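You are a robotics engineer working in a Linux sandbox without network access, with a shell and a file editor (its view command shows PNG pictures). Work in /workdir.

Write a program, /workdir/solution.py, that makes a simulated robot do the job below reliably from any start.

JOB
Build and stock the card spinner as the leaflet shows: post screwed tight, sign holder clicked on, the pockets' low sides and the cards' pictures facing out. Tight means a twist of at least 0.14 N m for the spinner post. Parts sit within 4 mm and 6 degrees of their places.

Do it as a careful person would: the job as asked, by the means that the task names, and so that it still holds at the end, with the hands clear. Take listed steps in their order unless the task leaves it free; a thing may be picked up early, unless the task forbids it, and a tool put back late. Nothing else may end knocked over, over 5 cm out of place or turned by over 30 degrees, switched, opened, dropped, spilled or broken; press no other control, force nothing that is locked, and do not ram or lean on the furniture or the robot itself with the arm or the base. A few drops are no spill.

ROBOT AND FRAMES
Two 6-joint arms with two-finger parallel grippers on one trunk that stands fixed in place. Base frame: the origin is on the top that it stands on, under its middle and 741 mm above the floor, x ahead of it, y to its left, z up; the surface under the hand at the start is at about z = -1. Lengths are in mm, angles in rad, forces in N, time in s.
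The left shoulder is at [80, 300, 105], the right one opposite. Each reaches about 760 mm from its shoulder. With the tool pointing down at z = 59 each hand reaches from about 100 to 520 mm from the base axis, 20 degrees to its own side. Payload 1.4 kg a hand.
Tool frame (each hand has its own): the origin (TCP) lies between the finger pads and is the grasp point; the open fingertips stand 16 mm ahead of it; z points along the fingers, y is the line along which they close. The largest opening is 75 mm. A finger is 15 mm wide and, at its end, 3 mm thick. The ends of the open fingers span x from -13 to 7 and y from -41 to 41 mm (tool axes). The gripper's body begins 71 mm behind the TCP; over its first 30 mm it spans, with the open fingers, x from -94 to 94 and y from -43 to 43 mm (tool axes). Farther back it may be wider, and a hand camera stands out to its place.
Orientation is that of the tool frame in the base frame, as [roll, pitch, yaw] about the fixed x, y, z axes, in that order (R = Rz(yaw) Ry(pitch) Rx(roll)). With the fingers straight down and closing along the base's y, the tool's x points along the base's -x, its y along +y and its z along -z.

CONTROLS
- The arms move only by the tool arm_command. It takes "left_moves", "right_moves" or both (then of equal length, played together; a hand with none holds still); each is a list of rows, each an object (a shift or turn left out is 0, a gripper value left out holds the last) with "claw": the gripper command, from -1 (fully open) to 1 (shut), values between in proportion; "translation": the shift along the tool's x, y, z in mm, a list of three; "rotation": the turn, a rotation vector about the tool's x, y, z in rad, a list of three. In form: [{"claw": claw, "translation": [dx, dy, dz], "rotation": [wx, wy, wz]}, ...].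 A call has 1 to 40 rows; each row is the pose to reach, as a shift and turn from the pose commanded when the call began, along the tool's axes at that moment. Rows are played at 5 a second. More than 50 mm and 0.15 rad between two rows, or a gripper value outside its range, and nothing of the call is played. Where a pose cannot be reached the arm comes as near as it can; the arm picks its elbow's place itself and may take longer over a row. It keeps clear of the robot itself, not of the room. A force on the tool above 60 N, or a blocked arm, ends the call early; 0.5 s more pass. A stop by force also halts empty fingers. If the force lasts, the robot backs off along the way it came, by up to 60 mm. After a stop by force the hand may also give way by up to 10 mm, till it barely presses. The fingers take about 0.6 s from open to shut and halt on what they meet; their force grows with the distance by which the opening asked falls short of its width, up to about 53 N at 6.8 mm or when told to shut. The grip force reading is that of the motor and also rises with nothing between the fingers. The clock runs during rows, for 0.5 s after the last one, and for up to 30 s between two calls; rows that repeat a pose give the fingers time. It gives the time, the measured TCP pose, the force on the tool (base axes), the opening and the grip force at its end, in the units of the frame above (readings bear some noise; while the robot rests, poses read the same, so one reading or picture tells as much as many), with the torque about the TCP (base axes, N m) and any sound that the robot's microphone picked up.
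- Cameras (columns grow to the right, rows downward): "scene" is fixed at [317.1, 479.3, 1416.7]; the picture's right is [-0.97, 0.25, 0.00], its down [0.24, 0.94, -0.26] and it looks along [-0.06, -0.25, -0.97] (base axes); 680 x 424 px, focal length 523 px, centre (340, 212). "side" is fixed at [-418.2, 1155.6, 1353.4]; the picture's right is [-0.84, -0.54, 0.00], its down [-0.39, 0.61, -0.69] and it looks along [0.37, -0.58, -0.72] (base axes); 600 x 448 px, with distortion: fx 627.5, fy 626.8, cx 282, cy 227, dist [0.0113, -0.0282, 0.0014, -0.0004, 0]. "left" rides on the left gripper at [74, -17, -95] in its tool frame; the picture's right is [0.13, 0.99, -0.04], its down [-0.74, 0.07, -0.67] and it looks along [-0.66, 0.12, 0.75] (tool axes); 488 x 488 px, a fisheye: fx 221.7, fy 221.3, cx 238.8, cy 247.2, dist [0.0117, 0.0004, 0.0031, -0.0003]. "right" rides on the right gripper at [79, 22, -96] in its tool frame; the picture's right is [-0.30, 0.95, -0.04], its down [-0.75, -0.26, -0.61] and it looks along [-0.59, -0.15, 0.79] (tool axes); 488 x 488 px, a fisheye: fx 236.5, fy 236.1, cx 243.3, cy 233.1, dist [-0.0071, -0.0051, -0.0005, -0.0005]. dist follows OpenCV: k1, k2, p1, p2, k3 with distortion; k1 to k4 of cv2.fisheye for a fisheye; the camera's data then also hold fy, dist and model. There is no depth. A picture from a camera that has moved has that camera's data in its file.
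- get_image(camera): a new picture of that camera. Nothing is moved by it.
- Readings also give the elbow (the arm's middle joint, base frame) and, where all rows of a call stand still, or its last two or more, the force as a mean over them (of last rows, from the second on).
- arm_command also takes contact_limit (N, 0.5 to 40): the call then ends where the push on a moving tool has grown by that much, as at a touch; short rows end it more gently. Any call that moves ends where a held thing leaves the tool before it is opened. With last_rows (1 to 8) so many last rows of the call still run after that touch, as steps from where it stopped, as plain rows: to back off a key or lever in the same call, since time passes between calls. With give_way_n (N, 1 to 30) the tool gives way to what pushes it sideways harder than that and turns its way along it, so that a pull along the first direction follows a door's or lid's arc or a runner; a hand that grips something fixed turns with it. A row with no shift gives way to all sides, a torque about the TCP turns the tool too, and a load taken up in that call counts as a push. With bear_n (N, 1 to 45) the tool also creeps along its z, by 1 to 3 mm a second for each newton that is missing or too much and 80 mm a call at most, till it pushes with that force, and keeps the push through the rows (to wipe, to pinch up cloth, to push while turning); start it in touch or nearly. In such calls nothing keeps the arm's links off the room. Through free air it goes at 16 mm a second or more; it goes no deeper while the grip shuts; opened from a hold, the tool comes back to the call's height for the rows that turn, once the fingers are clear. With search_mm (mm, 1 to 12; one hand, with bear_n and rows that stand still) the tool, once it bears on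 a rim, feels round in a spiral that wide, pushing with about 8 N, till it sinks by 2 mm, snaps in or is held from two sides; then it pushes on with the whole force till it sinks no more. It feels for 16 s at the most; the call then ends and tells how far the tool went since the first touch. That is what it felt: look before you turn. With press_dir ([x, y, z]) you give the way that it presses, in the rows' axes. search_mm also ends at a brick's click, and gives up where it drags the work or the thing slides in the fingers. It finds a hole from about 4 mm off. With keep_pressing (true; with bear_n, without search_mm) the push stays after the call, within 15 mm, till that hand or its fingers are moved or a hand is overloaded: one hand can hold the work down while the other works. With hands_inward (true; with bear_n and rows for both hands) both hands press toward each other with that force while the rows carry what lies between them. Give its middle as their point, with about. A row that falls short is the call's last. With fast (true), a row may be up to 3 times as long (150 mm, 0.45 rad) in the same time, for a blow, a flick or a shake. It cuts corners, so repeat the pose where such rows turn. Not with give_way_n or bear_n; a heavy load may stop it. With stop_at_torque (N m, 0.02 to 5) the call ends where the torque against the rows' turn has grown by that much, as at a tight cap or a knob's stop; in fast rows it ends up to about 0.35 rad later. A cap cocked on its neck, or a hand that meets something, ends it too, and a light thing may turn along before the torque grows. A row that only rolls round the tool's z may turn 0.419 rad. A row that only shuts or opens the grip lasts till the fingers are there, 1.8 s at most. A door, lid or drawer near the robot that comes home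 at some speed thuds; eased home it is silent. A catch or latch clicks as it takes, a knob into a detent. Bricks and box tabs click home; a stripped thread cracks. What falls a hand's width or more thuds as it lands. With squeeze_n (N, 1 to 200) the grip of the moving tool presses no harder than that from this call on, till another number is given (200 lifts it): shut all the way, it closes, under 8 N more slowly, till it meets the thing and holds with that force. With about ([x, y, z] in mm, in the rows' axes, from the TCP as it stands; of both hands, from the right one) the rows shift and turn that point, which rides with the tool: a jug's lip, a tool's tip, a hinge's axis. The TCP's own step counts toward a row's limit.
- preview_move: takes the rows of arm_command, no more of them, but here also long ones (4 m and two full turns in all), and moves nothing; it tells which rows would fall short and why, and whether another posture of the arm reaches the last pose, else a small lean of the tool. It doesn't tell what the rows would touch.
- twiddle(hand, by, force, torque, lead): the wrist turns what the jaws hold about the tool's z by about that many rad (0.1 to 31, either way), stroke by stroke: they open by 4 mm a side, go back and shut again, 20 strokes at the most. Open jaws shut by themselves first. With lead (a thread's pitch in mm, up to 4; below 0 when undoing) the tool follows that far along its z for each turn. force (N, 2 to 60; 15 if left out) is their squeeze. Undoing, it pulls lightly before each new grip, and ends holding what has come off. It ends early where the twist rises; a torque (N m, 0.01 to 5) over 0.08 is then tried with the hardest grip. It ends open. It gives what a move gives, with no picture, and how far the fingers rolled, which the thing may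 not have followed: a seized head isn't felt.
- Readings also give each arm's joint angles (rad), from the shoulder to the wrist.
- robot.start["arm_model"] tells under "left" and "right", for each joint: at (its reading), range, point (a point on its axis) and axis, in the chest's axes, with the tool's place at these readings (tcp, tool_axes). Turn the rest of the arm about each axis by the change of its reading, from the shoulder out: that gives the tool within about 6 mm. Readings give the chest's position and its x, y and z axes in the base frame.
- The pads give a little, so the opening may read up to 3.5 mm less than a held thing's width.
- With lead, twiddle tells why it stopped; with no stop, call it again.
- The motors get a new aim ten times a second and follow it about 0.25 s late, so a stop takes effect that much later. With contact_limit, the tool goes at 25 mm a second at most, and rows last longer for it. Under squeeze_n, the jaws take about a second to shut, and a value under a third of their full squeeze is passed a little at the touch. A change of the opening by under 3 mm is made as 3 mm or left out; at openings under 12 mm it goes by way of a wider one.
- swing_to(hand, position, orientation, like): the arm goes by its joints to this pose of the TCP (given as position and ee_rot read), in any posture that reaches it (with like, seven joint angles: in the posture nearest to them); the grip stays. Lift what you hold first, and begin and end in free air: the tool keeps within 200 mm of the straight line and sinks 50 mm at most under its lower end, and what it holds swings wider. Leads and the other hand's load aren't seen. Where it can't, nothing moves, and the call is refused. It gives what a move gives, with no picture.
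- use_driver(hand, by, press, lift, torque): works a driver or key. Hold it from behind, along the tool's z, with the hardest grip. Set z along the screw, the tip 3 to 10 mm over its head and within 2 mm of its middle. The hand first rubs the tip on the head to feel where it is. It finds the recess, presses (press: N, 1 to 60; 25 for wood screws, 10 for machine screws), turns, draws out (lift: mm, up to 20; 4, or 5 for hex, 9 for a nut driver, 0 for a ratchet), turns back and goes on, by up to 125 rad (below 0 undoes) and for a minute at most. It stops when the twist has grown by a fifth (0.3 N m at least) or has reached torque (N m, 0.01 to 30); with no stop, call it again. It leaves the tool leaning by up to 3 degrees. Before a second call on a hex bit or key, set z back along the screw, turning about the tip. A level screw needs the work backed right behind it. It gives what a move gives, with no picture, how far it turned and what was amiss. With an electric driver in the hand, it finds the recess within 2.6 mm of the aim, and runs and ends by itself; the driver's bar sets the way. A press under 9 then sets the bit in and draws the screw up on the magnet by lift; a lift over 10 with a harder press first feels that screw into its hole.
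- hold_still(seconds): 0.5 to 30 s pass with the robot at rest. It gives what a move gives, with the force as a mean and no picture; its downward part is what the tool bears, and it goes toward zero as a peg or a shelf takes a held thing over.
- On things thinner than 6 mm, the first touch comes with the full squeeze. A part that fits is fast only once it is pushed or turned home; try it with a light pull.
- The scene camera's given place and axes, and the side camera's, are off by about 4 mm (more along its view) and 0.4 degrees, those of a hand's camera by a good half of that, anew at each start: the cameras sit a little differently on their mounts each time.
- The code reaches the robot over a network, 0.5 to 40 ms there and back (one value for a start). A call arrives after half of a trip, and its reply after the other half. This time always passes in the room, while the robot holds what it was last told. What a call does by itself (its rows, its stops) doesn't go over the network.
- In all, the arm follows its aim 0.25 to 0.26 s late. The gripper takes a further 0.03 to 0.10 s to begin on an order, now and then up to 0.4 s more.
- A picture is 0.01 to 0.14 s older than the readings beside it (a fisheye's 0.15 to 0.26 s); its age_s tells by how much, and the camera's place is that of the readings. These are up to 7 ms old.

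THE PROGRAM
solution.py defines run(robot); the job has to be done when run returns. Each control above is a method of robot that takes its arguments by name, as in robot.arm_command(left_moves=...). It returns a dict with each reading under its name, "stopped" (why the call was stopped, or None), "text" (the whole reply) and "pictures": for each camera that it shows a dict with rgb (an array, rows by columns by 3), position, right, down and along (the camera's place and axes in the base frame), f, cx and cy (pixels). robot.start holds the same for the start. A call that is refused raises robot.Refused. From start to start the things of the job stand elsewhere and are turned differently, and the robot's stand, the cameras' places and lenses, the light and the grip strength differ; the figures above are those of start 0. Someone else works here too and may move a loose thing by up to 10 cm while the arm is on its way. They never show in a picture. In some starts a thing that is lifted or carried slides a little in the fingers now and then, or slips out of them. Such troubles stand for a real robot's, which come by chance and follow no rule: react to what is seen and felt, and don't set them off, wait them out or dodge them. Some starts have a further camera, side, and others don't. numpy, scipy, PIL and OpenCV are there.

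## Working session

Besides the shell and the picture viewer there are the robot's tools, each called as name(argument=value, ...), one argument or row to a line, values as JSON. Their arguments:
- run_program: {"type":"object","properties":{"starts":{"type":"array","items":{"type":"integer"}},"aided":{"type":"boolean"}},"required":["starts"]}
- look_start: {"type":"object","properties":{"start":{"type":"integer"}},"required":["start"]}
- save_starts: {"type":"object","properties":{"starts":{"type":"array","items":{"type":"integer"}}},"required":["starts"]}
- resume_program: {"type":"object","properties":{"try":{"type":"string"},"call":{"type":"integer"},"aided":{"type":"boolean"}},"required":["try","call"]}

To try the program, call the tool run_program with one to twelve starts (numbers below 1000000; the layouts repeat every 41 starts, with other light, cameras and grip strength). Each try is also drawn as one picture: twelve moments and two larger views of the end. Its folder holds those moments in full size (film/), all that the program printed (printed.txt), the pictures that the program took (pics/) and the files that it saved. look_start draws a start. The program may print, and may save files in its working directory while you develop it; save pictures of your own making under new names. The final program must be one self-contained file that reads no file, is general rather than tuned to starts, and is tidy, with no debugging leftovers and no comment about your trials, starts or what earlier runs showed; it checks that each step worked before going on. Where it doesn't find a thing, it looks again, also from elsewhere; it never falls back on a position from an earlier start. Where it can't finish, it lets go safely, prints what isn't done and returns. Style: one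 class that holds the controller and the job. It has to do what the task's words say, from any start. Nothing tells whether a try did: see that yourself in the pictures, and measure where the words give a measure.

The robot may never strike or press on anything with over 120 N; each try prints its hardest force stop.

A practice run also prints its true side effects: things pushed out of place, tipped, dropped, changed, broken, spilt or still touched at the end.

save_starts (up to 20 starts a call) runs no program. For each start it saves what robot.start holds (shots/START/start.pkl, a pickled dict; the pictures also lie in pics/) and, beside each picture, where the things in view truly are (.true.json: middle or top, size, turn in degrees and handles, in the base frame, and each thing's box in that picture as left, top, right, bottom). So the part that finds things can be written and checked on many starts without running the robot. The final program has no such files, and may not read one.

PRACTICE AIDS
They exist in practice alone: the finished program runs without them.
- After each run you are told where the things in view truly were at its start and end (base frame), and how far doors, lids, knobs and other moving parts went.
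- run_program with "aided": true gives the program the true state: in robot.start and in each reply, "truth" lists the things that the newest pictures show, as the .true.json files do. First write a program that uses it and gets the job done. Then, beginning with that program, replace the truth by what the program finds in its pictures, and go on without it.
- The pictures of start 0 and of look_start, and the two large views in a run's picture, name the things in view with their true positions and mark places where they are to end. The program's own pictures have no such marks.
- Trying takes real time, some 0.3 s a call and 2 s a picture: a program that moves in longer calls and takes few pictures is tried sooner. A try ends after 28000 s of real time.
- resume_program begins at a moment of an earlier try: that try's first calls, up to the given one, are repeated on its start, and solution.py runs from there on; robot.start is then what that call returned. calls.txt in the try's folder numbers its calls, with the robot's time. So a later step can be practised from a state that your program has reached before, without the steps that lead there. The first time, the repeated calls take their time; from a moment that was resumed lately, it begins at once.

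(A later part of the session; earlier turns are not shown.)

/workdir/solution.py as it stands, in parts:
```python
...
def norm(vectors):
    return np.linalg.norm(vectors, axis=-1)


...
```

View /workdir/runs/075_start1026/film.png

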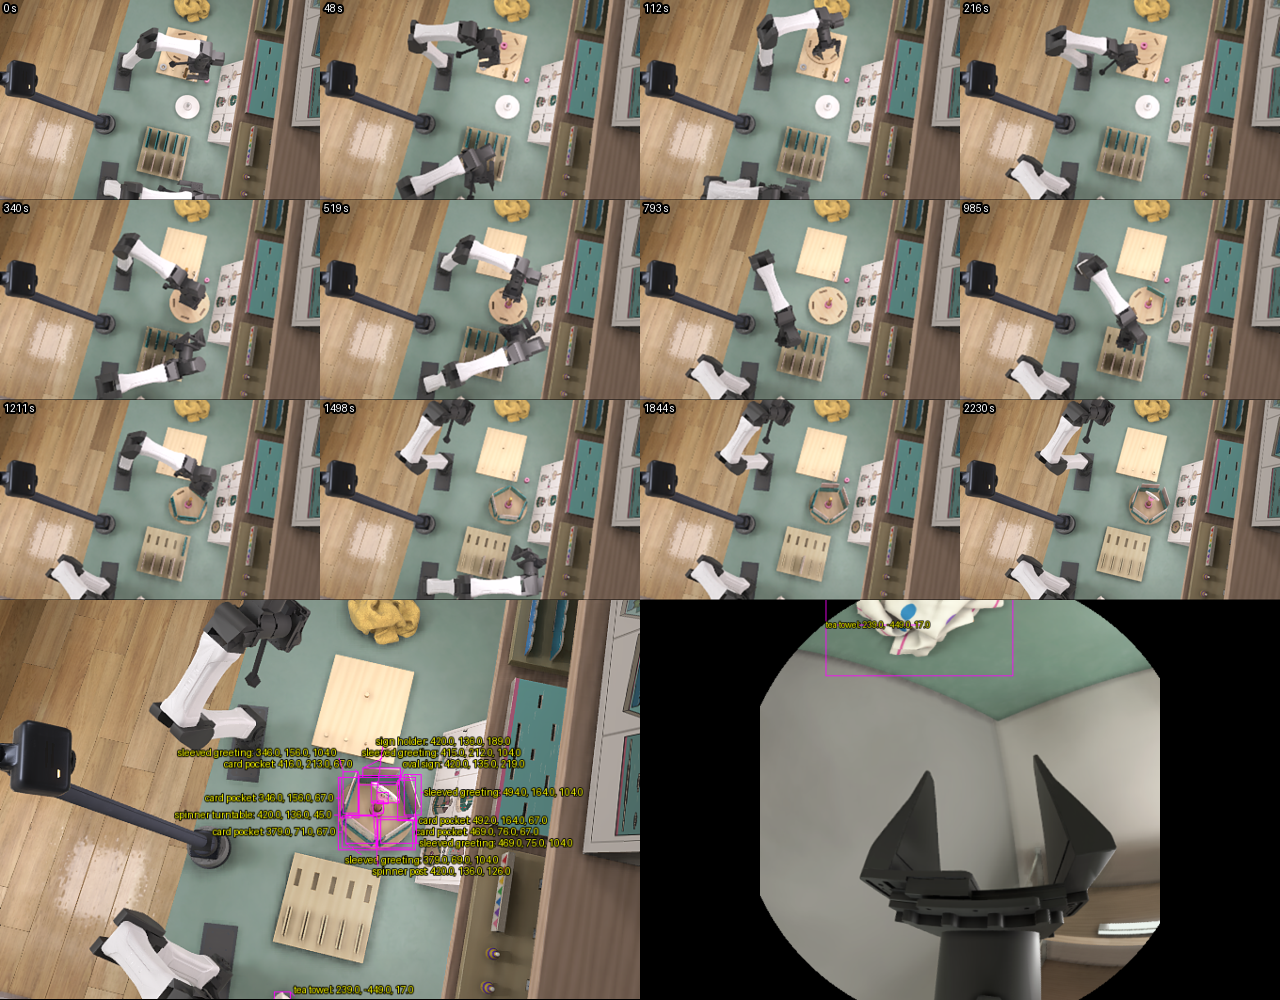

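run_program(
  starts=[1030,1031,1032,1033,1034,1035,1036,1037,1038,1039],
)

```text
start 1030: the program ran to its end; ended at 2222 s after 1251 calls; force stops 0; side effects: none; picture: runs/076_start1030/film.png
truly, at the start (base frame, mm): thrust bearing middle [248.0, 112.0, 14.0], turned -98.0 degrees; spinner turntable middle [368.0, 229.0, 29.0], turned 157.0 degrees; oval sign middle [422.0, 53.0, 42.0], turned 160.0 degrees; card pocket middle [196.0, -231.0, 44.0], turned 79.0 degrees; sleeved greeting middle [171.0, -344.0, 78.0], turned -101.0 degrees; card pocket middle [243.0, -240.0, 44.0], turned 79.0 degrees; sleeved greeting middle [218.0, -353.0, 78.0], turned -101.0 degrees; card pocket middle [289.0, -249.0, 44.0], turned 79.0 degrees; sleeved greeting middle [271.0, -367.0, 78.0], turned -101.0 degrees; card pocket middle [336.0, -258.0, 44.0], turned 79.0 degrees; sleeved greeting middle [311.0, -371.0, 78.0], turned -101.0 degrees; card pocket middle [382.0, -267.0, 44.0], turned 79.0 degrees; sleeved greeting middle [358.0, -379.0, 78.0], turned -101.0 degrees; spinner post middle [347.0, 69.0, 69.0], turned -133.0 degrees; sign holder middle [303.0, 96.0, 24.0], turned -153.0 degrees; tea towel middle [175.0, -643.0, 21.0], its own corners [[153.0, -769.0, 1.0], [229.0, -642.0, 2.0], [166.0, -548.0, 1.0], [69.0, -693.0, 1.0]], 22% lying open
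truly, at the end (base frame, mm): thrust bearing middle [380.0, -97.0, 26.0], turned -43.0 degrees; spinner turntable middle [381.0, -96.0, 51.0], turned 147.0 degrees; oval sign middle [380.0, -97.0, 230.0], turned -150.0 degrees; card pocket middle [330.0, -35.0, 73.0], turned -141.0 degrees; sleeved greeting middle [386.0, -176.0, 112.0], turned 4.0 degrees; card pocket middle [386.0, -176.0, 73.0], turned 4.0 degrees; sleeved greeting middle [427.0, -28.0, 112.0], turned 147.0 degrees; card pocket middle [458.0, -116.0, 73.0], turned 76.0 degrees; sleeved greeting middle [307.0, -125.0, 112.0], turned -68.0 degrees; card pocket middle [424.0, -29.0, 73.0], turned 147.0 degrees; sleeved greeting middle [459.0, -116.0, 112.0], turned 75.0 degrees; card pocket middle [306.0, -126.0, 73.0], turned -68.0 degrees; sleeved greeting middle [327.0, -34.0, 112.0], turned -140.0 degrees; spinner post middle [380.0, -97.0, 134.0], turned 0.0 degrees; sign holder middle [380.0, -97.0, 199.0], turned 176.0 degrees; pocket rack middle [279.0, -304.0, 15.0], turned -101.0 degrees
Looking again: the holder is not home yet.
The spinner is built and stocked.

start 1031: the program ran to its end; ended at 1944 s after 1133 calls; force stops 0; side effects: none; picture: runs/076_start1031/film.png
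truly, at the start (base frame, mm): thrust bearing middle [141.0, 463.0, 4.0], turned 58.0 degrees; spinner turntable middle [175.0, 611.0, 17.0], turned -141.0 degrees; oval sign middle [303.0, 526.0, 29.0], turned -15.0 degrees; card pocket middle [201.0, 122.0, 31.0], turned 99.0 degrees; sleeved greeting middle [215.0, 18.0, 62.0], turned -81.0 degrees; card pocket middle [244.0, 129.0, 31.0], turned 99.0 degrees; sleeved greeting middle [258.0, 25.0, 62.0], turned -81.0 degrees; card pocket middle [286.0, 136.0, 31.0], turned 99.0 degrees; sleeved greeting middle [300.0, 32.0, 62.0], turned -81.0 degrees; card pocket middle [328.0, 143.0, 31.0], turned 99.0 degrees; sleeved greeting middle [342.0, 39.0, 62.0], turned -81.0 degrees; card pocket middle [371.0, 150.0, 31.0], turned 99.0 degrees; sleeved greeting middle [385.0, 46.0, 62.0], turned -81.0 degrees; spinner post middle [221.0, 495.0, 54.0], turned -84.0 degrees; sign holder middle [200.0, 464.0, 13.0], turned 8.0 degrees; tea towel middle [320.0, -265.0, 12.0], its own corners [[345.0, -391.0, -8.0], [370.0, -244.0, -7.0], [276.0, -180.0, -8.0], [239.0, -351.0, -8.0]], 22% lying open
truly, at the end (base frame, mm): thrust bearing middle [295.0, 339.0, 15.0], turned -45.0 degrees; spinner turntable middle [295.0, 339.0, 37.0], turned -115.0 degrees; oval sign middle [295.0, 339.0, 200.0], turned 15.0 degrees; card pocket middle [366.0, 353.0, 58.0], turned 101.0 degrees; sleeved greeting middle [305.0, 410.0, 92.0], turned 173.0 degrees; card pocket middle [330.0, 276.0, 58.0], turned 30.0 degrees; sleeved greeting middle [230.0, 370.0, 92.0], turned -116.0 degrees; card pocket middle [304.0, 411.0, 58.0], turned 173.0 degrees; sleeved greeting middle [365.0, 352.0, 92.0], turned 101.0 degrees; card pocket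 middle [246.0, 286.0, 58.0], turned -43.0 degrees; sleeved greeting middle [330.0, 274.0, 92.0], turned 30.0 degrees; card pocket middle [229.0, 369.0, 58.0], turned -116.0 degrees; sleeved greeting middle [245.0, 286.0, 92.0], turned -43.0 degrees; spinner post middle [295.0, 339.0, 113.0], turned -39.0 degrees; sign holder middle [295.0, 339.0, 172.0], turned 53.0 degrees; tea towel middle [320.0, -265.0, 12.0], its own corners [[345.0, -391.0, -8.0], [370.0, -244.0, -7.0], [276.0, -180.0, -8.0], [239.0, -351.0, -8.0]], 22% lying open
The spinner is built and stocked.

start 1032: the program ran to its end; ended at 1998 s after 1138 calls; force stops 0; side effects: none; picture: runs/076_start1032/film.png
truly, at the start (base frame, mm): thrust bearing middle [230.0, 341.0, 10.0], turned -104.0 degrees; spinner turntable middle [275.0, 500.0, 25.0], turned -89.0 degrees; oval sign middle [396.0, 392.0, 37.0], turned -76.0 degrees; card pocket middle [230.0, -19.0, 40.0], turned 94.0 degrees; sleeved greeting middle [235.0, -133.0, 73.0], turned -86.0 degrees; card pocket middle [277.0, -16.0, 40.0], turned 94.0 degrees; sleeved greeting middle [282.0, -129.0, 73.0], turned -86.0 degrees; card pocket middle [323.0, -12.0, 40.0], turned 94.0 degrees; sleeved greeting middle [329.0, -126.0, 73.0], turned -86.0 degrees; card pocket middle [370.0, -9.0, 40.0], turned 94.0 degrees; sleeved greeting middle [375.0, -123.0, 73.0], turned -86.0 degrees; card pocket middle [417.0, -6.0, 40.0], turned 94.0 degrees; sleeved greeting middle [422.0, -119.0, 73.0], turned -86.0 degrees; spinner post middle [327.0, 380.0, 64.0], turned 92.0 degrees; sign holder middle [284.0, 355.0, 20.0], turned 101.0 degrees; spinner foot middle [381.0, 148.0, 39.0], turned -87.0 degrees
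truly, at the end (base frame, mm): thrust bearing middle [381.0, 149.0, 22.0], turned 156.0 degrees; spinner turntable middle [381.0, 149.0, 46.0], turned 62.0 degrees; oval sign middle [381.0, 149.0, 223.0], turned 150.0 degrees; card pocket middle [367.0, 71.0, 68.0], turned -11.0 degrees; sleeved greeting middle [300.0, 139.0, 106.0], turned -82.0 degrees; card pocket middle [450.0, 112.0, 68.0], turned 62.0 degrees; sleeved greeting middle [344.0, 222.0, 106.0], turned -155.0 degrees; card pocket middle [302.0, 139.0, 68.0], turned -82.0 degrees; sleeved greeting middle [438.0, 206.0, 106.0], turned 134.0 degrees; card pocket middle [438.0, 203.0, 68.0], turned 134.0 degrees; sleeved greeting middle [453.0, 111.0, 106.0], turned 61.0 degrees; card pocket middle [346.0, 219.0, 68.0], turned -155.0 degrees; sleeved greeting middle [366.0, 72.0, 106.0], turned -10.0 degrees; spinner post middle [381.0, 148.0, 128.0], turned 0.0 degrees; sign holder middle [381.0, 148.0, 193.0], turned 41.0 degrees; tea towel middle [314.0, -421.0, 17.0], its own corners [[326.0, -549.0, -3.0], [366.0, -407.0, -2.0], [281.0, -332.0, -3.0], [225.0, -497.0, -3.0]], 22% lying open
The spinner is built and stocked.

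start 1033: the program ran to its end; ended at 1937 s after 1120 calls; force stops 0; side effects: none; picture: runs/076_start1033/film.png
truly, at the start (base frame, mm): thrust bearing middle [200.0, 410.0, 11.0], turned -67.0 degrees; spinner turntable middle [264.0, 540.0, 24.0], turned -69.0 degrees; oval sign middle [352.0, 454.0, 35.0], turned 87.0 degrees; card pocket middle [201.0, 48.0, 37.0], turned 93.0 degrees; sleeved greeting middle [202.0, -51.0, 66.0], turned -87.0 degrees; card pocket middle [242.0, 50.0, 37.0], turned 93.0 degrees; sleeved greeting middle [243.0, -49.0, 66.0], turned -87.0 degrees; card pocket middle [283.0, 52.0, 37.0], turned 93.0 degrees; sleeved greeting middle [284.0, -48.0, 66.0], turned -87.0 degrees; card pocket middle [323.0, 54.0, 37.0], turned -89.0 degrees; sleeved greeting middle [325.0, -46.0, 66.0], turned -87.0 degrees; card pocket middle [364.0, 56.0, 37.0], turned 93.0 degrees; sleeved greeting middle [366.0, -44.0, 66.0], turned -87.0 degrees; spinner post middle [320.0, 405.0, 58.0], turned 114.0 degrees; sign holder middle [249.0, 413.0, 20.0], turned 36.0 degrees; turntable board middle [266.0, 508.0, 10.0], turned -86.0 degrees
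truly, at the end (base frame, mm): thrust bearing middle [318.0, 213.0, 22.0], turned -26.0 degrees; spinner turntable middle [318.0, 212.0, 43.0], turned -1.0 degrees; oval sign middle [318.0, 212.0, 198.0], turned -15.0 degrees; card pocket middle [383.0, 191.0, 62.0], turned 71.0 degrees; sleeved greeting middle [279.0, 268.0, 95.0], turned -144.0 degrees; card pocket middle [278.0, 269.0, 62.0], turned -144.0 degrees; sleeved greeting middle [360.0, 270.0, 95.0], turned 143.0 degrees; card pocket middle [359.0, 268.0, 62.0], turned 143.0 degrees; sleeved greeting middle [385.0, 190.0, 95.0], turned 71.0 degrees; card pocket middle [252.0, 192.0, 62.0], turned -73.0 degrees; sleeved greeting middle [318.0, 144.0, 96.0], turned -1.0 degrees; card pocket middle [317.0, 144.0, 62.0], turned 0.0 degrees; sleeved greeting middle [251.0, 193.0, 95.0], turned -73.0 degrees; spinner post middle [318.0, 212.0, 115.0], turned -85.0 degrees; sign holder middle [318.0, 212.0, 171.0], turned -23.0 degrees; tea towel middle [270.0, -343.0, 20.0], its own corners [[279.0, -471.0, 0.0], [322.0, -329.0, 1.0], [238.0, -253.0, 0.0], [179.0, -417.0, 0.0]], 22% lying open
The spinner is built and stocked.

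start 1034: the program ran to its end; ended at 2125 s after 1187 calls; force stops 0; side effects: none; picture: runs/076_start1034/film.png
truly, at the start (base frame, mm): thrust bearing middle [276.0, 298.0, 9.0], turned 36.0 degrees; spinner turntable middle [372.0, 431.0, 23.0], turned 86.0 degrees; oval sign middle [430.0, 285.0, 36.0], turned 108.0 degrees; card pocket middle [221.0, -46.0, 38.0], turned -101.0 degrees; sleeved greeting middle [204.0, -158.0, 71.0], turned -100.0 degrees; card pocket middle [266.0, -55.0, 38.0], turned -102.0 degrees; sleeved greeting middle [249.0, -166.0, 71.0], turned -100.0 degrees; card pocket middle [312.0, -63.0, 38.0], turned 78.0 degrees; sleeved greeting middle [295.0, -174.0, 71.0], turned -100.0 degrees; card pocket middle [357.0, -72.0, 38.0], turned 80.0 degrees; sleeved greeting middle [340.0, -183.0, 71.0], turned -100.0 degrees; card pocket middle [403.0, -80.0, 38.0], turned 80.0 degrees; sleeved greeting middle [386.0, -191.0, 71.0], turned -100.0 degrees; spinner post middle [376.0, 268.0, 62.0], turned -104.0 degrees; sign holder middle [332.0, 293.0, 18.0], turned 45.0 degrees; turntable board middle [368.0, 395.0, 7.0], turned -96.0 degrees
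truly, at the end (base frame, mm): thrust bearing middle [391.0, 99.0, 20.0], turned 151.0 degrees; spinner turntable middle [391.0, 100.0, 44.0], turned -112.0 degrees; oval sign middle [391.0, 99.0, 219.0], turned 149.0 degrees; card pocket middle [397.0, 177.0, 66.0], turned 176.0 degrees; sleeved greeting middle [433.0, 33.0, 104.0], turned 31.0 degrees; card pocket middle [320.0, 130.0, 66.0], turned -112.0 degrees; sleeved greeting middle [396.0, 178.0, 104.0], turned 176.0 degrees; card pocket middle [432.0, 34.0, 66.0], turned 31.0 degrees; sleeved greeting middle [320.0, 131.0, 104.0], turned -112.0 degrees; card pocket middle [467.0, 118.0, 66.0], turned 104.0 degrees; sleeved greeting middle [340.0, 40.0, 104.0], turned -40.0 degrees; card pocket middle [341.0, 41.0, 66.0], turned -40.0 degrees; sleeved greeting middle [468.0, 119.0, 104.0], turned 104.0 degrees; spinner post middle [391.0, 100.0, 126.0], turned 2.0 degrees; sign holder middle [391.0, 100.0, 189.0], turned 15.0 degrees; tea towel middle [213.0, -451.0, 16.0], its own corners [[199.0, -578.0, -5.0], [267.0, -447.0, -3.0], [199.0, -357.0, -5.0], [111.0, -507.0, -5.0]], 22% lying open
Looking again: the holder is not home yet.
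The spinner is built and stocked.

start 1035: the program ran to its end; ended at 1760 s after 965 calls; force stops 0; side effects: none; picture: runs/076_start1035/film.png
truly, at the start (base frame, mm): thrust bearing middle [208.0, 77.0, 14.0], turned -67.0 degrees; spinner turntable middle [262.0, 226.0, 27.0], turned -74.0 degrees; oval sign middle [382.0, 106.0, 39.0], turned -75.0 degrees; card pocket middle [286.0, -292.0, 42.0], turned -82.0 degrees; sleeved greeting middle [297.0, -400.0, 73.0], turned -82.0 degrees; card pocket middle [330.0, -286.0, 42.0], turned 98.0 degrees; sleeved greeting middle [341.0, -394.0, 73.0], turned -82.0 degrees; card pocket middle [374.0, -280.0, 42.0], turned 98.0 degrees; sleeved greeting middle [385.0, -388.0, 73.0], turned -82.0 degrees; card pocket middle [418.0, -274.0, 42.0], turned 98.0 degrees; sleeved greeting middle [430.0, -382.0, 73.0], turned -82.0 degrees; card pocket middle [463.0, -268.0, 42.0], turned 98.0 degrees; sleeved greeting middle [474.0, -376.0, 73.0], turned -82.0 degrees; spinner post middle [314.0, 96.0, 65.0], turned 179.0 degrees; sign holder middle [275.0, 71.0, 23.0], turned -61.0 degrees; turntable board middle [268.0, 191.0, 11.0], turned -80.0 degrees
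truly, at the end (base frame, mm): thrust bearing middle [339.0, -38.0, 25.0], turned -101.0 degrees; spinner turntable middle [339.0, -38.0, 47.0], turned 87.0 degrees; oval sign middle [382.0, 105.0, 39.0], turned -75.0 degrees; card pocket middle [281.0, 10.0, 69.0], turned -129.0 degrees; sleeved greeting middle [297.0, -400.0, 73.0], turned -82.0 degrees; card pocket middle [374.0, -278.0, 22.0], turned 99.0 degrees; sleeved greeting middle [341.0, -394.0, 73.0], turned -82.0 degrees; card pocket middle [367.0, 32.0, 69.0], turned 158.0 degrees; sleeved greeting middle [385.0, -388.0, 73.0], turned -82.0 degrees; card pocket middle [276.0, -78.0, 69.0], turned -57.0 degrees; sleeved greeting middle [430.0, -382.0, 73.0], turned -82.0 degrees; card pocket middle [414.0, -43.0, 69.0], turned 86.0 degrees; sleeved greeting middle [474.0, -376.0, 73.0], turned -82.0 degrees; spinner post middle [339.0, -38.0, 126.0], turned 84.0 degrees; sign holder middle [274.0, 70.0, 23.0], turned -61.0 degrees; yellow t-shirt middle [166.0, 498.0, 29.0], its own corners (two of the hem, then the upper outer ends) [[175.0, 549.0, 1.0], [184.0, 484.0, 1.0], [204.0, 419.0, 1.0], [115.0, 553.0, 1.0]], the middle of its top edge [163.0, 441.0, 22.0], 20% lying open
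Looking again: the pocket is not between the fingers.
Looking again: the pocket is no longer where it was.
Looking again: the pocket is no longer where it was.
Looking again: the pocket is no longer where it was.
Stopping: the pocket is no longer where it was.
Not done: the pockets in their slots, the cards in the pockets, the holder clicked on, the sign in its holder.

start 1036: the program ran to its end; ended at 1921 s after 1105 calls; force stops 0; side effects: none; picture: runs/076_start1036/film.png
truly, at the start (base frame, mm): thrust bearing middle [195.0, 355.0, 13.0], turned 149.0 degrees; spinner turntable middle [293.0, 479.0, 26.0], turned -32.0 degrees; oval sign middle [360.0, 339.0, 38.0], turned 82.0 degrees; card pocket middle [253.0, -48.0, 41.0], turned 97.0 degrees; sleeved greeting middle [263.0, -156.0, 72.0], turned -83.0 degrees; card pocket middle [297.0, -42.0, 41.0], turned -82.0 degrees; sleeved greeting middle [307.0, -150.0, 72.0], turned -83.0 degrees; card pocket middle [342.0, -37.0, 41.0], turned 97.0 degrees; sleeved greeting middle [352.0, -145.0, 72.0], turned -83.0 degrees; card pocket middle [386.0, -31.0, 41.0], turned -83.0 degrees; sleeved greeting middle [396.0, -140.0, 72.0], turned -83.0 degrees; card pocket middle [430.0, -26.0, 41.0], turned 97.0 degrees; sleeved greeting middle [440.0, -134.0, 72.0], turned -83.0 degrees; spinner post middle [317.0, 346.0, 64.0], turned 85.0 degrees; sign holder middle [248.0, 347.0, 22.0], turned -94.0 degrees; spinner foot middle [387.0, 182.0, 40.0], turned -52.0 degrees
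truly, at the end (base frame, mm): spinner turntable middle [388.0, 181.0, 47.0], turned -82.0 degrees; oval sign middle [388.0, 180.0, 216.0], turned -15.0 degrees; card pocket middle [375.0, 107.0, 68.0], turned -10.0 degrees; sleeved greeting middle [443.0, 236.0, 104.0], turned 134.0 degrees; card pocket middle [441.0, 234.0, 68.0], turned 134.0 degrees; sleeved greeting middle [352.0, 251.0, 104.0], turned -152.0 degrees; card pocket middle [455.0, 146.0, 68.0], turned 62.0 degrees; sleeved greeting middle [457.0, 146.0, 104.0], turned 62.0 degrees; card pocket middle [354.0, 248.0, 68.0], turned -153.0 degrees; sleeved greeting middle [375.0, 107.0, 104.0], turned -10.0 degrees; card pocket middle [313.0, 170.0, 68.0], turned -81.0 degrees; sleeved greeting middle [313.0, 170.0, 104.0], turned -81.0 degrees; spinner post middle [388.0, 181.0, 125.0], turned -158.0 degrees; sign holder middle [388.0, 181.0, 187.0], turned -154.0 degrees; turntable board middle [287.0, 444.0, 11.0], turned -99.0 degrees; tea towel middle [342.0, -420.0, 20.0], its own corners [[359.0, -548.0, 0.0], [394.0, -404.0, 1.0], [306.0, -332.0, 0.0], [256.0, -499.0, 0.0]], 22% lying open
The spinner is built and stocked.

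start 1037: the program ran to its end; ended at 1812 s after 1035 calls; force stops 0; side effects: none; picture: runs/076_start1037/film.png
truly, at the start (base frame, mm): thrust bearing middle [156.0, 454.0, 5.0], turned 146.0 degrees; spinner turntable middle [204.0, 590.0, 18.0], turned -136.0 degrees; oval sign middle [311.0, 467.0, 29.0], turned -25.0 degrees; card pocket middle [213.0, 85.0, 31.0], turned 97.0 degrees; sleeved greeting middle [228.0, -13.0, 60.0], turned -83.0 degrees; card pocket middle [254.0, 90.0, 31.0], turned 97.0 degrees; sleeved greeting middle [269.0, -8.0, 60.0], turned -83.0 degrees; card pocket middle [294.0, 95.0, 31.0], turned 97.0 degrees; sleeved greeting middle [309.0, -3.0, 60.0], turned -83.0 degrees; card pocket middle [335.0, 100.0, 31.0], turned 97.0 degrees; sleeved greeting middle [350.0, 2.0, 60.0], turned -83.0 degrees; card pocket middle [375.0, 105.0, 31.0], turned 97.0 degrees; sleeved greeting middle [390.0, 7.0, 60.0], turned -83.0 degrees; spinner post middle [247.0, 484.0, 52.0], turned -7.0 degrees; sign holder middle [204.0, 463.0, 14.0], turned 66.0 degrees; tea towel middle [319.0, -300.0, 14.0], its own corners [[341.0, -426.0, -6.0], [369.0, -280.0, -5.0], [278.0, -213.0, -6.0], [236.0, -383.0, -6.0]], 22% lying open
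truly, at the end (base frame, mm): thrust bearing middle [323.0, 269.0, 16.0], turned 80.0 degrees; spinner turntable middle [323.0, 270.0, 36.0], turned 0.0 degrees; oval sign middle [323.0, 269.0, 191.0], turned 0.0 degrees; card pocket middle [258.0, 248.0, 56.0], turned -72.0 degrees; sleeved greeting middle [364.0, 327.0, 89.0], turned 144.0 degrees; card pocket middle [282.0, 325.0, 56.0], turned -143.0 degrees; sleeved greeting middle [281.0, 327.0, 89.0], turned -143.0 degrees; card pocket middle [363.0, 325.0, 56.0], turned 144.0 degrees; sleeved greeting middle [391.0, 249.0, 89.0], turned 72.0 degrees; card pocket middle [323.0, 201.0, 56.0], turned 1.0 degrees; sleeved greeting middle [323.0, 200.0, 89.0], turned 0.0 degrees; card pocket middle [388.0, 248.0, 56.0], turned 72.0 degrees; sleeved greeting middle [258.0, 247.0, 89.0], turned -71.0 degrees; spinner post middle [323.0, 270.0, 108.0], turned 45.0 degrees; sign holder middle [323.0, 270.0, 165.0], turned -9.0 degrees; tea towel middle [319.0, -300.0, 14.0], its own corners [[341.0, -426.0, -6.0], [369.0, -280.0, -5.0], [278.0, -213.0, -6.0], [236.0, -383.0, -6.0]], 22% lying open
The spinner is built and stocked.

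start 1038: the program ran to its end; ended at 1954 s after 1109 calls; force stops 0; side effects: none; picture: runs/076_start1038/film.png
truly, at the start (base frame, mm): thrust bearing middle [250.0, 302.0, 11.0], turned -146.0 degrees; spinner turntable middle [336.0, 425.0, 24.0], turned -59.0 degrees; oval sign middle [413.0, 308.0, 36.0], turned 93.0 degrees; card pocket middle [215.0, -62.0, 38.0], turned 85.0 degrees; sleeved greeting middle [210.0, -165.0, 68.0], turned -95.0 degrees; card pocket middle [258.0, -65.0, 38.0], turned 85.0 degrees; sleeved greeting middle [252.0, -169.0, 68.0], turned -95.0 degrees; card pocket middle [300.0, -69.0, 38.0], turned -96.0 degrees; sleeved greeting middle [295.0, -172.0, 68.0], turned -95.0 degrees; card pocket middle [343.0, -72.0, 38.0], turned 85.0 degrees; sleeved greeting middle [338.0, -176.0, 68.0], turned -95.0 degrees; card pocket middle [385.0, -76.0, 38.0], turned 85.0 degrees; sleeved greeting middle [380.0, -179.0, 68.0], turned -95.0 degrees; spinner post middle [365.0, 293.0, 60.0], turned -20.0 degrees; sign holder middle [317.0, 295.0, 20.0], turned 43.0 degrees; turntable board middle [333.0, 391.0, 9.0], turned -95.0 degrees
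truly, at the end (base frame, mm): thrust bearing middle [372.0, 146.0, 22.0], turned 22.0 degrees; spinner turntable middle [372.0, 147.0, 43.0], turned 33.0 degrees; oval sign middle [372.0, 146.0, 205.0], turned 150.0 degrees; card pocket middle [442.0, 166.0, 64.0], turned 105.0 degrees; sleeved greeting middle [444.0, 167.0, 98.0], turned 106.0 degrees; card pocket middle [376.0, 218.0, 64.0], turned 178.0 degrees; sleeved greeting middle [375.0, 220.0, 98.0], turned 178.0 degrees; card pocket middle [305.0, 172.0, 64.0], turned -111.0 degrees; sleeved greeting middle [305.0, 173.0, 98.0], turned -112.0 degrees; card pocket middle [411.0, 86.0, 64.0], turned 33.0 degrees; sleeved greeting middle [326.0, 90.0, 98.0], turned -39.0 degrees; card pocket middle [327.0, 91.0, 64.0], turned -39.0 degrees; sleeved greeting middle [411.0, 85.0, 98.0], turned 33.0 degrees; spinner post middle [372.0, 147.0, 118.0], turned 147.0 degrees; sign holder middle [372.0, 147.0, 177.0], turned 58.0 degrees; tea towel middle [229.0, -467.0, 19.0], its own corners [[221.0, -594.0, -1.0], [283.0, -460.0, 0.0], [210.0, -373.0, -1.0], [129.0, -528.0, -1.0]], 22% lying open
The spinner is built and stocked.

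start 1039: the program ran to its end; ended at 1834 s after 1042 calls; force stops 0; side effects: none; picture: runs/076_start1039/film.png
truly, at the start (base frame, mm): thrust bearing middle [224.0, 325.0, 12.0], turned 170.0 degrees; spinner turntable middle [307.0, 456.0, 26.0], turned -91.0 degrees; oval sign middle [394.0, 337.0, 38.0], turned 95.0 degrees; card pocket middle [214.0, -43.0, 40.0], turned 79.0 degrees; sleeved greeting middle [191.0, -147.0, 71.0], turned -101.0 degrees; card pocket middle [257.0, -51.0, 40.0], turned 79.0 degrees; sleeved greeting middle [234.0, -155.0, 71.0], turned -101.0 degrees; card pocket middle [300.0, -59.0, 40.0], turned 79.0 degrees; sleeved greeting middle [277.0, -163.0, 71.0], turned -101.0 degrees; card pocket middle [344.0, -67.0, 40.0], turned 79.0 degrees; sleeved greeting middle [320.0, -172.0, 71.0], turned -101.0 degrees; card pocket middle [387.0, -76.0, 40.0], turned 79.0 degrees; sleeved greeting middle [363.0, -180.0, 71.0], turned -101.0 degrees; spinner post middle [319.0, 337.0, 63.0], turned -49.0 degrees; sign holder middle [277.0, 322.0, 21.0], turned 22.0 degrees; turntable board middle [306.0, 421.0, 10.0], turned -92.0 degrees
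truly, at the end (base frame, mm): thrust bearing middle [341.0, 116.0, 23.0], turned -173.0 degrees; spinner turntable middle [341.0, 117.0, 46.0], turned -177.0 degrees; oval sign middle [341.0, 116.0, 212.0], turned 150.0 degrees; card pocket middle [338.0, 191.0, 67.0], turned -178.0 degrees; sleeved greeting middle [413.0, 144.0, 102.0], turned 110.0 degrees; card pocket middle [270.0, 137.0, 67.0], turned -105.0 degrees; sleeved greeting middle [337.0, 191.0, 103.0], turned -178.0 degrees; card pocket middle [410.0, 143.0, 67.0], turned 110.0 degrees; sleeved greeting middle [389.0, 58.0, 102.0], turned 38.0 degrees; card pocket middle [387.0, 59.0, 67.0], turned 38.0 degrees; sleeved greeting middle [301.0, 55.0, 102.0], turned -33.0 degrees; card pocket middle [300.0, 55.0, 67.0], turned -33.0 degrees; sleeved greeting middle [269.0, 135.0, 102.0], turned -105.0 degrees; spinner post middle [341.0, 116.0, 123.0], turned 56.0 degrees; sign holder middle [341.0, 116.0, 184.0], turned -38.0 degrees; tea towel middle [221.0, -441.0, 20.0], its own corners [[214.0, -569.0, 0.0], [274.0, -433.0, 1.0], [200.0, -347.0, 0.0], [121.0, -503.0, 0.0]], 22% lying open
The spinner is built and stocked.
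```

```bash
cd /workdir && python3 - <<'E'
import numpy as np
D={
1030:((381,-96),[(330,-35,-141),(386,-176,4),(458,-116,76),(424,-29,147),(306,-126,-68)],[(386,-176,4),(427,-28,147),(307,-125,-68),(459,-116,75),(327,-34,-140)],(51,73,112,134,199,230)),
1031:((295,339),[(366,353,101),(330,276,30),(304,411,173),(246,286,-43),(229,369,-116)],[(305,410,173),(230,370,-116),(365,352,101),(330,274,30),(245,286,-43)],(37,58,92,113,172,200)),
1032:((381,149),[(367,71,-11),(450,112,62),(302,139,-82),(438,203,134),(346,219,-155)],[(300,139,-82),(344,222,-155),(438,206,134),(453,111,61),(366,72,-10)],(46,68,106,128,193,223)),
1033:((318,212),[(383,191,71),(278,269,-144),(359,268,143),(252,192,-73),(317,144,0)],[(279,268,-144),(360,270,143),(385,190,71),(318,144,-1),(251,193,-73)],(43,62,95,115,171,198)),
1034:((391,100),[(397,177,176),(320,130,-112),(432,34,31),(467,118,104),(341,41,-40)],[(433,33,31),(396,178,176),(320,131,-112),(340,40,-40),(468,119,104)],(44,66,104,126,189,219)),
1036:((388,181),[(375,107,-10),(441,234,134),(455,146,62),(354,248,-153),(313,170,-81)],[(443,236,134),(352,251,-152),(457,146,62),(375,107,-10),(313,170,-81)],(47,68,104,125,187,216)),
1037:((323,270),[(258,248,-72),(282,325,-143),(363,325,144),(323,201,1),(388,248,72)],[(364,327,144),(281,327,-143),(391,249,72),(323,200,0),(258,247,-71)],(36,56,89,108,165,191)),
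1038:((372,147),[(442,166,105),(376,218,178),(305,172,-111),(411,86,33),(327,91,-39)],[(444,167,106),(375,220,178),(305,173,-112),(326,90,-39),(411,85,33)],(43,64,98,118,177,205)),
1039:((341,117),[(338,191,-178),(270,137,-105),(410,143,110),(387,59,38),(300,55,-33)],[(413,144,110),(337,191,-178),(389,58,38),(301,55,-33),(269,135,-105)],(46,67,102,123,184,212))}
w=lambda a:(a+180)%360-180
for s,(c,P,C,z) in D.items():
    P,C,z=np.array(P,float),np.array(C,float),np.array(z,float)
    r=np.hypot(*(P[:,:2]-c).T)
    out=lambda A:abs(w(np.degrees(np.arctan2(A[:,1]-c[1],A[:,0]-c[0]))+90-A[:,2])).max()
    d=np.linalg.norm(P[:,None,:2]-C[None,:,:2],axis=2).min(1)
    print(s,'radius spread %.1f'%np.ptp(r),'yaw off outward: pockets %.1f cards %.1f'%(out(P),out(C)),'card-pocket max %.1f'%d.max(),'heights/size',((z[1:]-z[0])/r.mean()*75).round(1))
E
ls runs/076_start1035/pics/*.png | sed 's/.*\///' | sort -n | tail -42 | tr '\n' ' '; cmp solution.py final_075.py && echo same
```

```text
1030 radius spread 1.3 yaw off outward: pockets 0.9 cards 1.1 card-pocket max 3.2 heights/size [ 20.6  57.2  77.9 138.9 168. ]
1031 radius spread 0.5 yaw off outward: pockets 1.6 cards 1.7 card-pocket max 2.0 heights/size [ 21.8  57.   78.8 140.  169. ]
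1032 radius spread 1.4 yaw off outward: pockets 1.6 cards 1.9 card-pocket max 3.6 heights/size [ 20.9  57.1  78.1 139.9 168.5]
1033 radius spread 1.6 yaw off outward: pockets 1.1 cards 1.2 card-pocket max 2.2 heights/size [ 20.7  56.6  78.4 139.4 168.8]
1034 radius spread 1.0 yaw off outward: pockets 0.9 cards 1.6 card-pocket max 1.4 heights/size [ 21.3  58.1  79.4 140.3 169.4]
1036 radius spread 0.8 yaw off outward: pockets 1.0 cards 1.1 card-pocket max 3.6 heights/size [ 20.9  56.8  77.7 139.4 168.3]
1037 radius spread 1.0 yaw off outward: pockets 1.0 cards 0.8 card-pocket max 3.2 heights/size [ 21.9  58.   78.8 141.1 169.5]
1038 radius spread 1.4 yaw off outward: pockets 1.2 cards 0.8 card-pocket max 2.2 heights/size [ 21.9  57.4  78.3 139.8 169. ]
1039 radius spread 0.6 yaw off outward: pockets 0.7 cards 1.1 card-pocket max 3.2 heights/size [ 21.3  56.8  78.1 139.9 168.3]
815_right.png 818_right.png 821_right.png 825_right.png 835_right.png 837_left.png 843_right.png 845_left.png 850_right.png 852_left.png 867_right.png 869_left.png 875_right.png 886_right.png 888_left.png 892_right.png 894_left.png 908_right.png 910_left.png 916_right.png 933_right.png 937_right.png 948_right.png 950_left.png 957_right.png 959_left.png 974_right.png 976_left.png 981_right.png 987_left.png 990_left.png 993_right.png 996_right.png 999_right.png 1003_right.png 1006_left.png 1009_left.png 1012_right.png 1015_right.png 1018_right.png 1021_right.png 1024_right.png same
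```

View /workdir/runs/076_start1035/film.png

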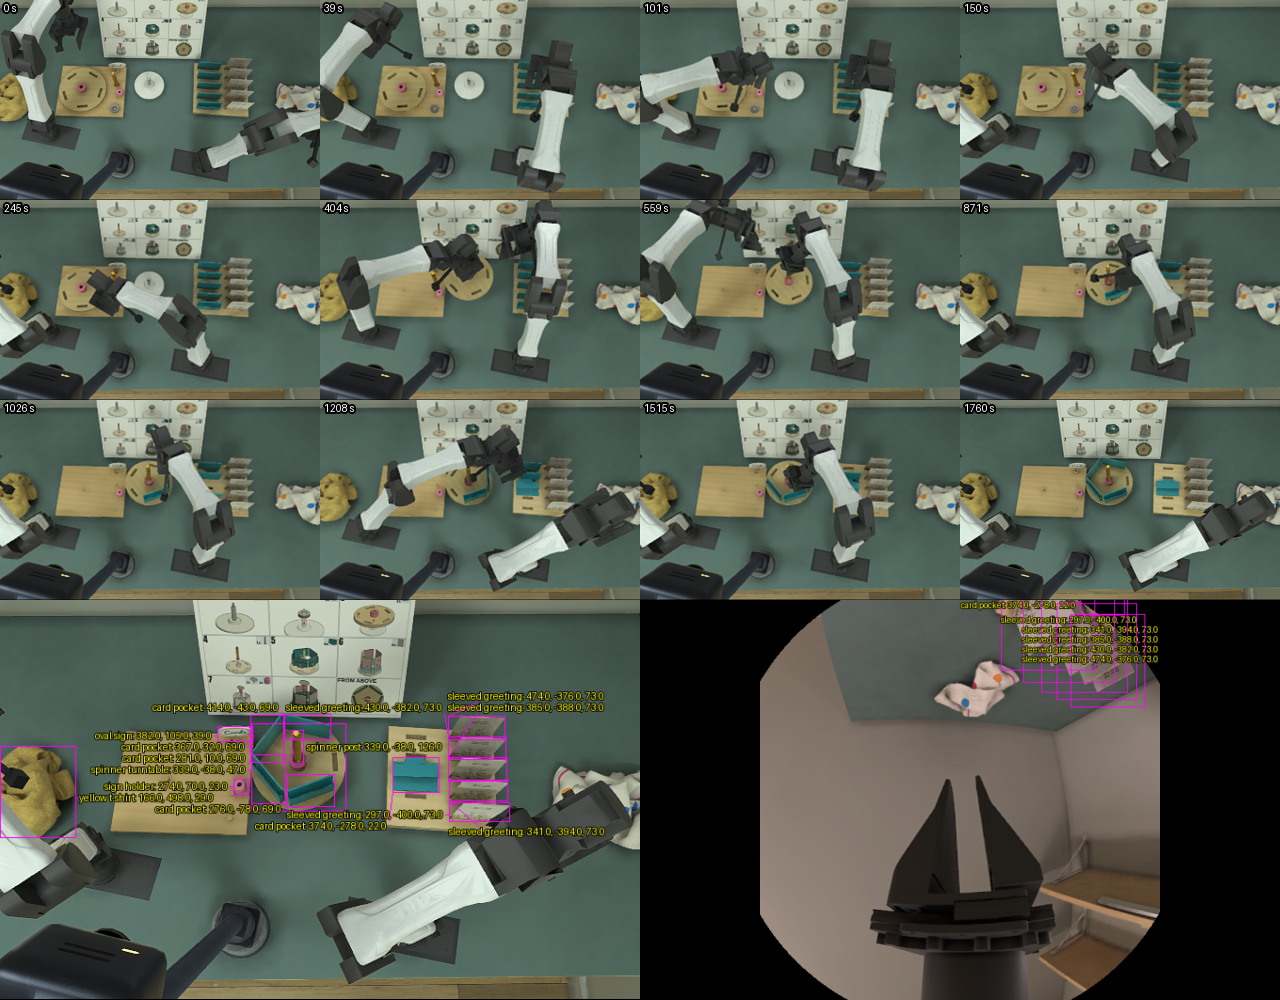

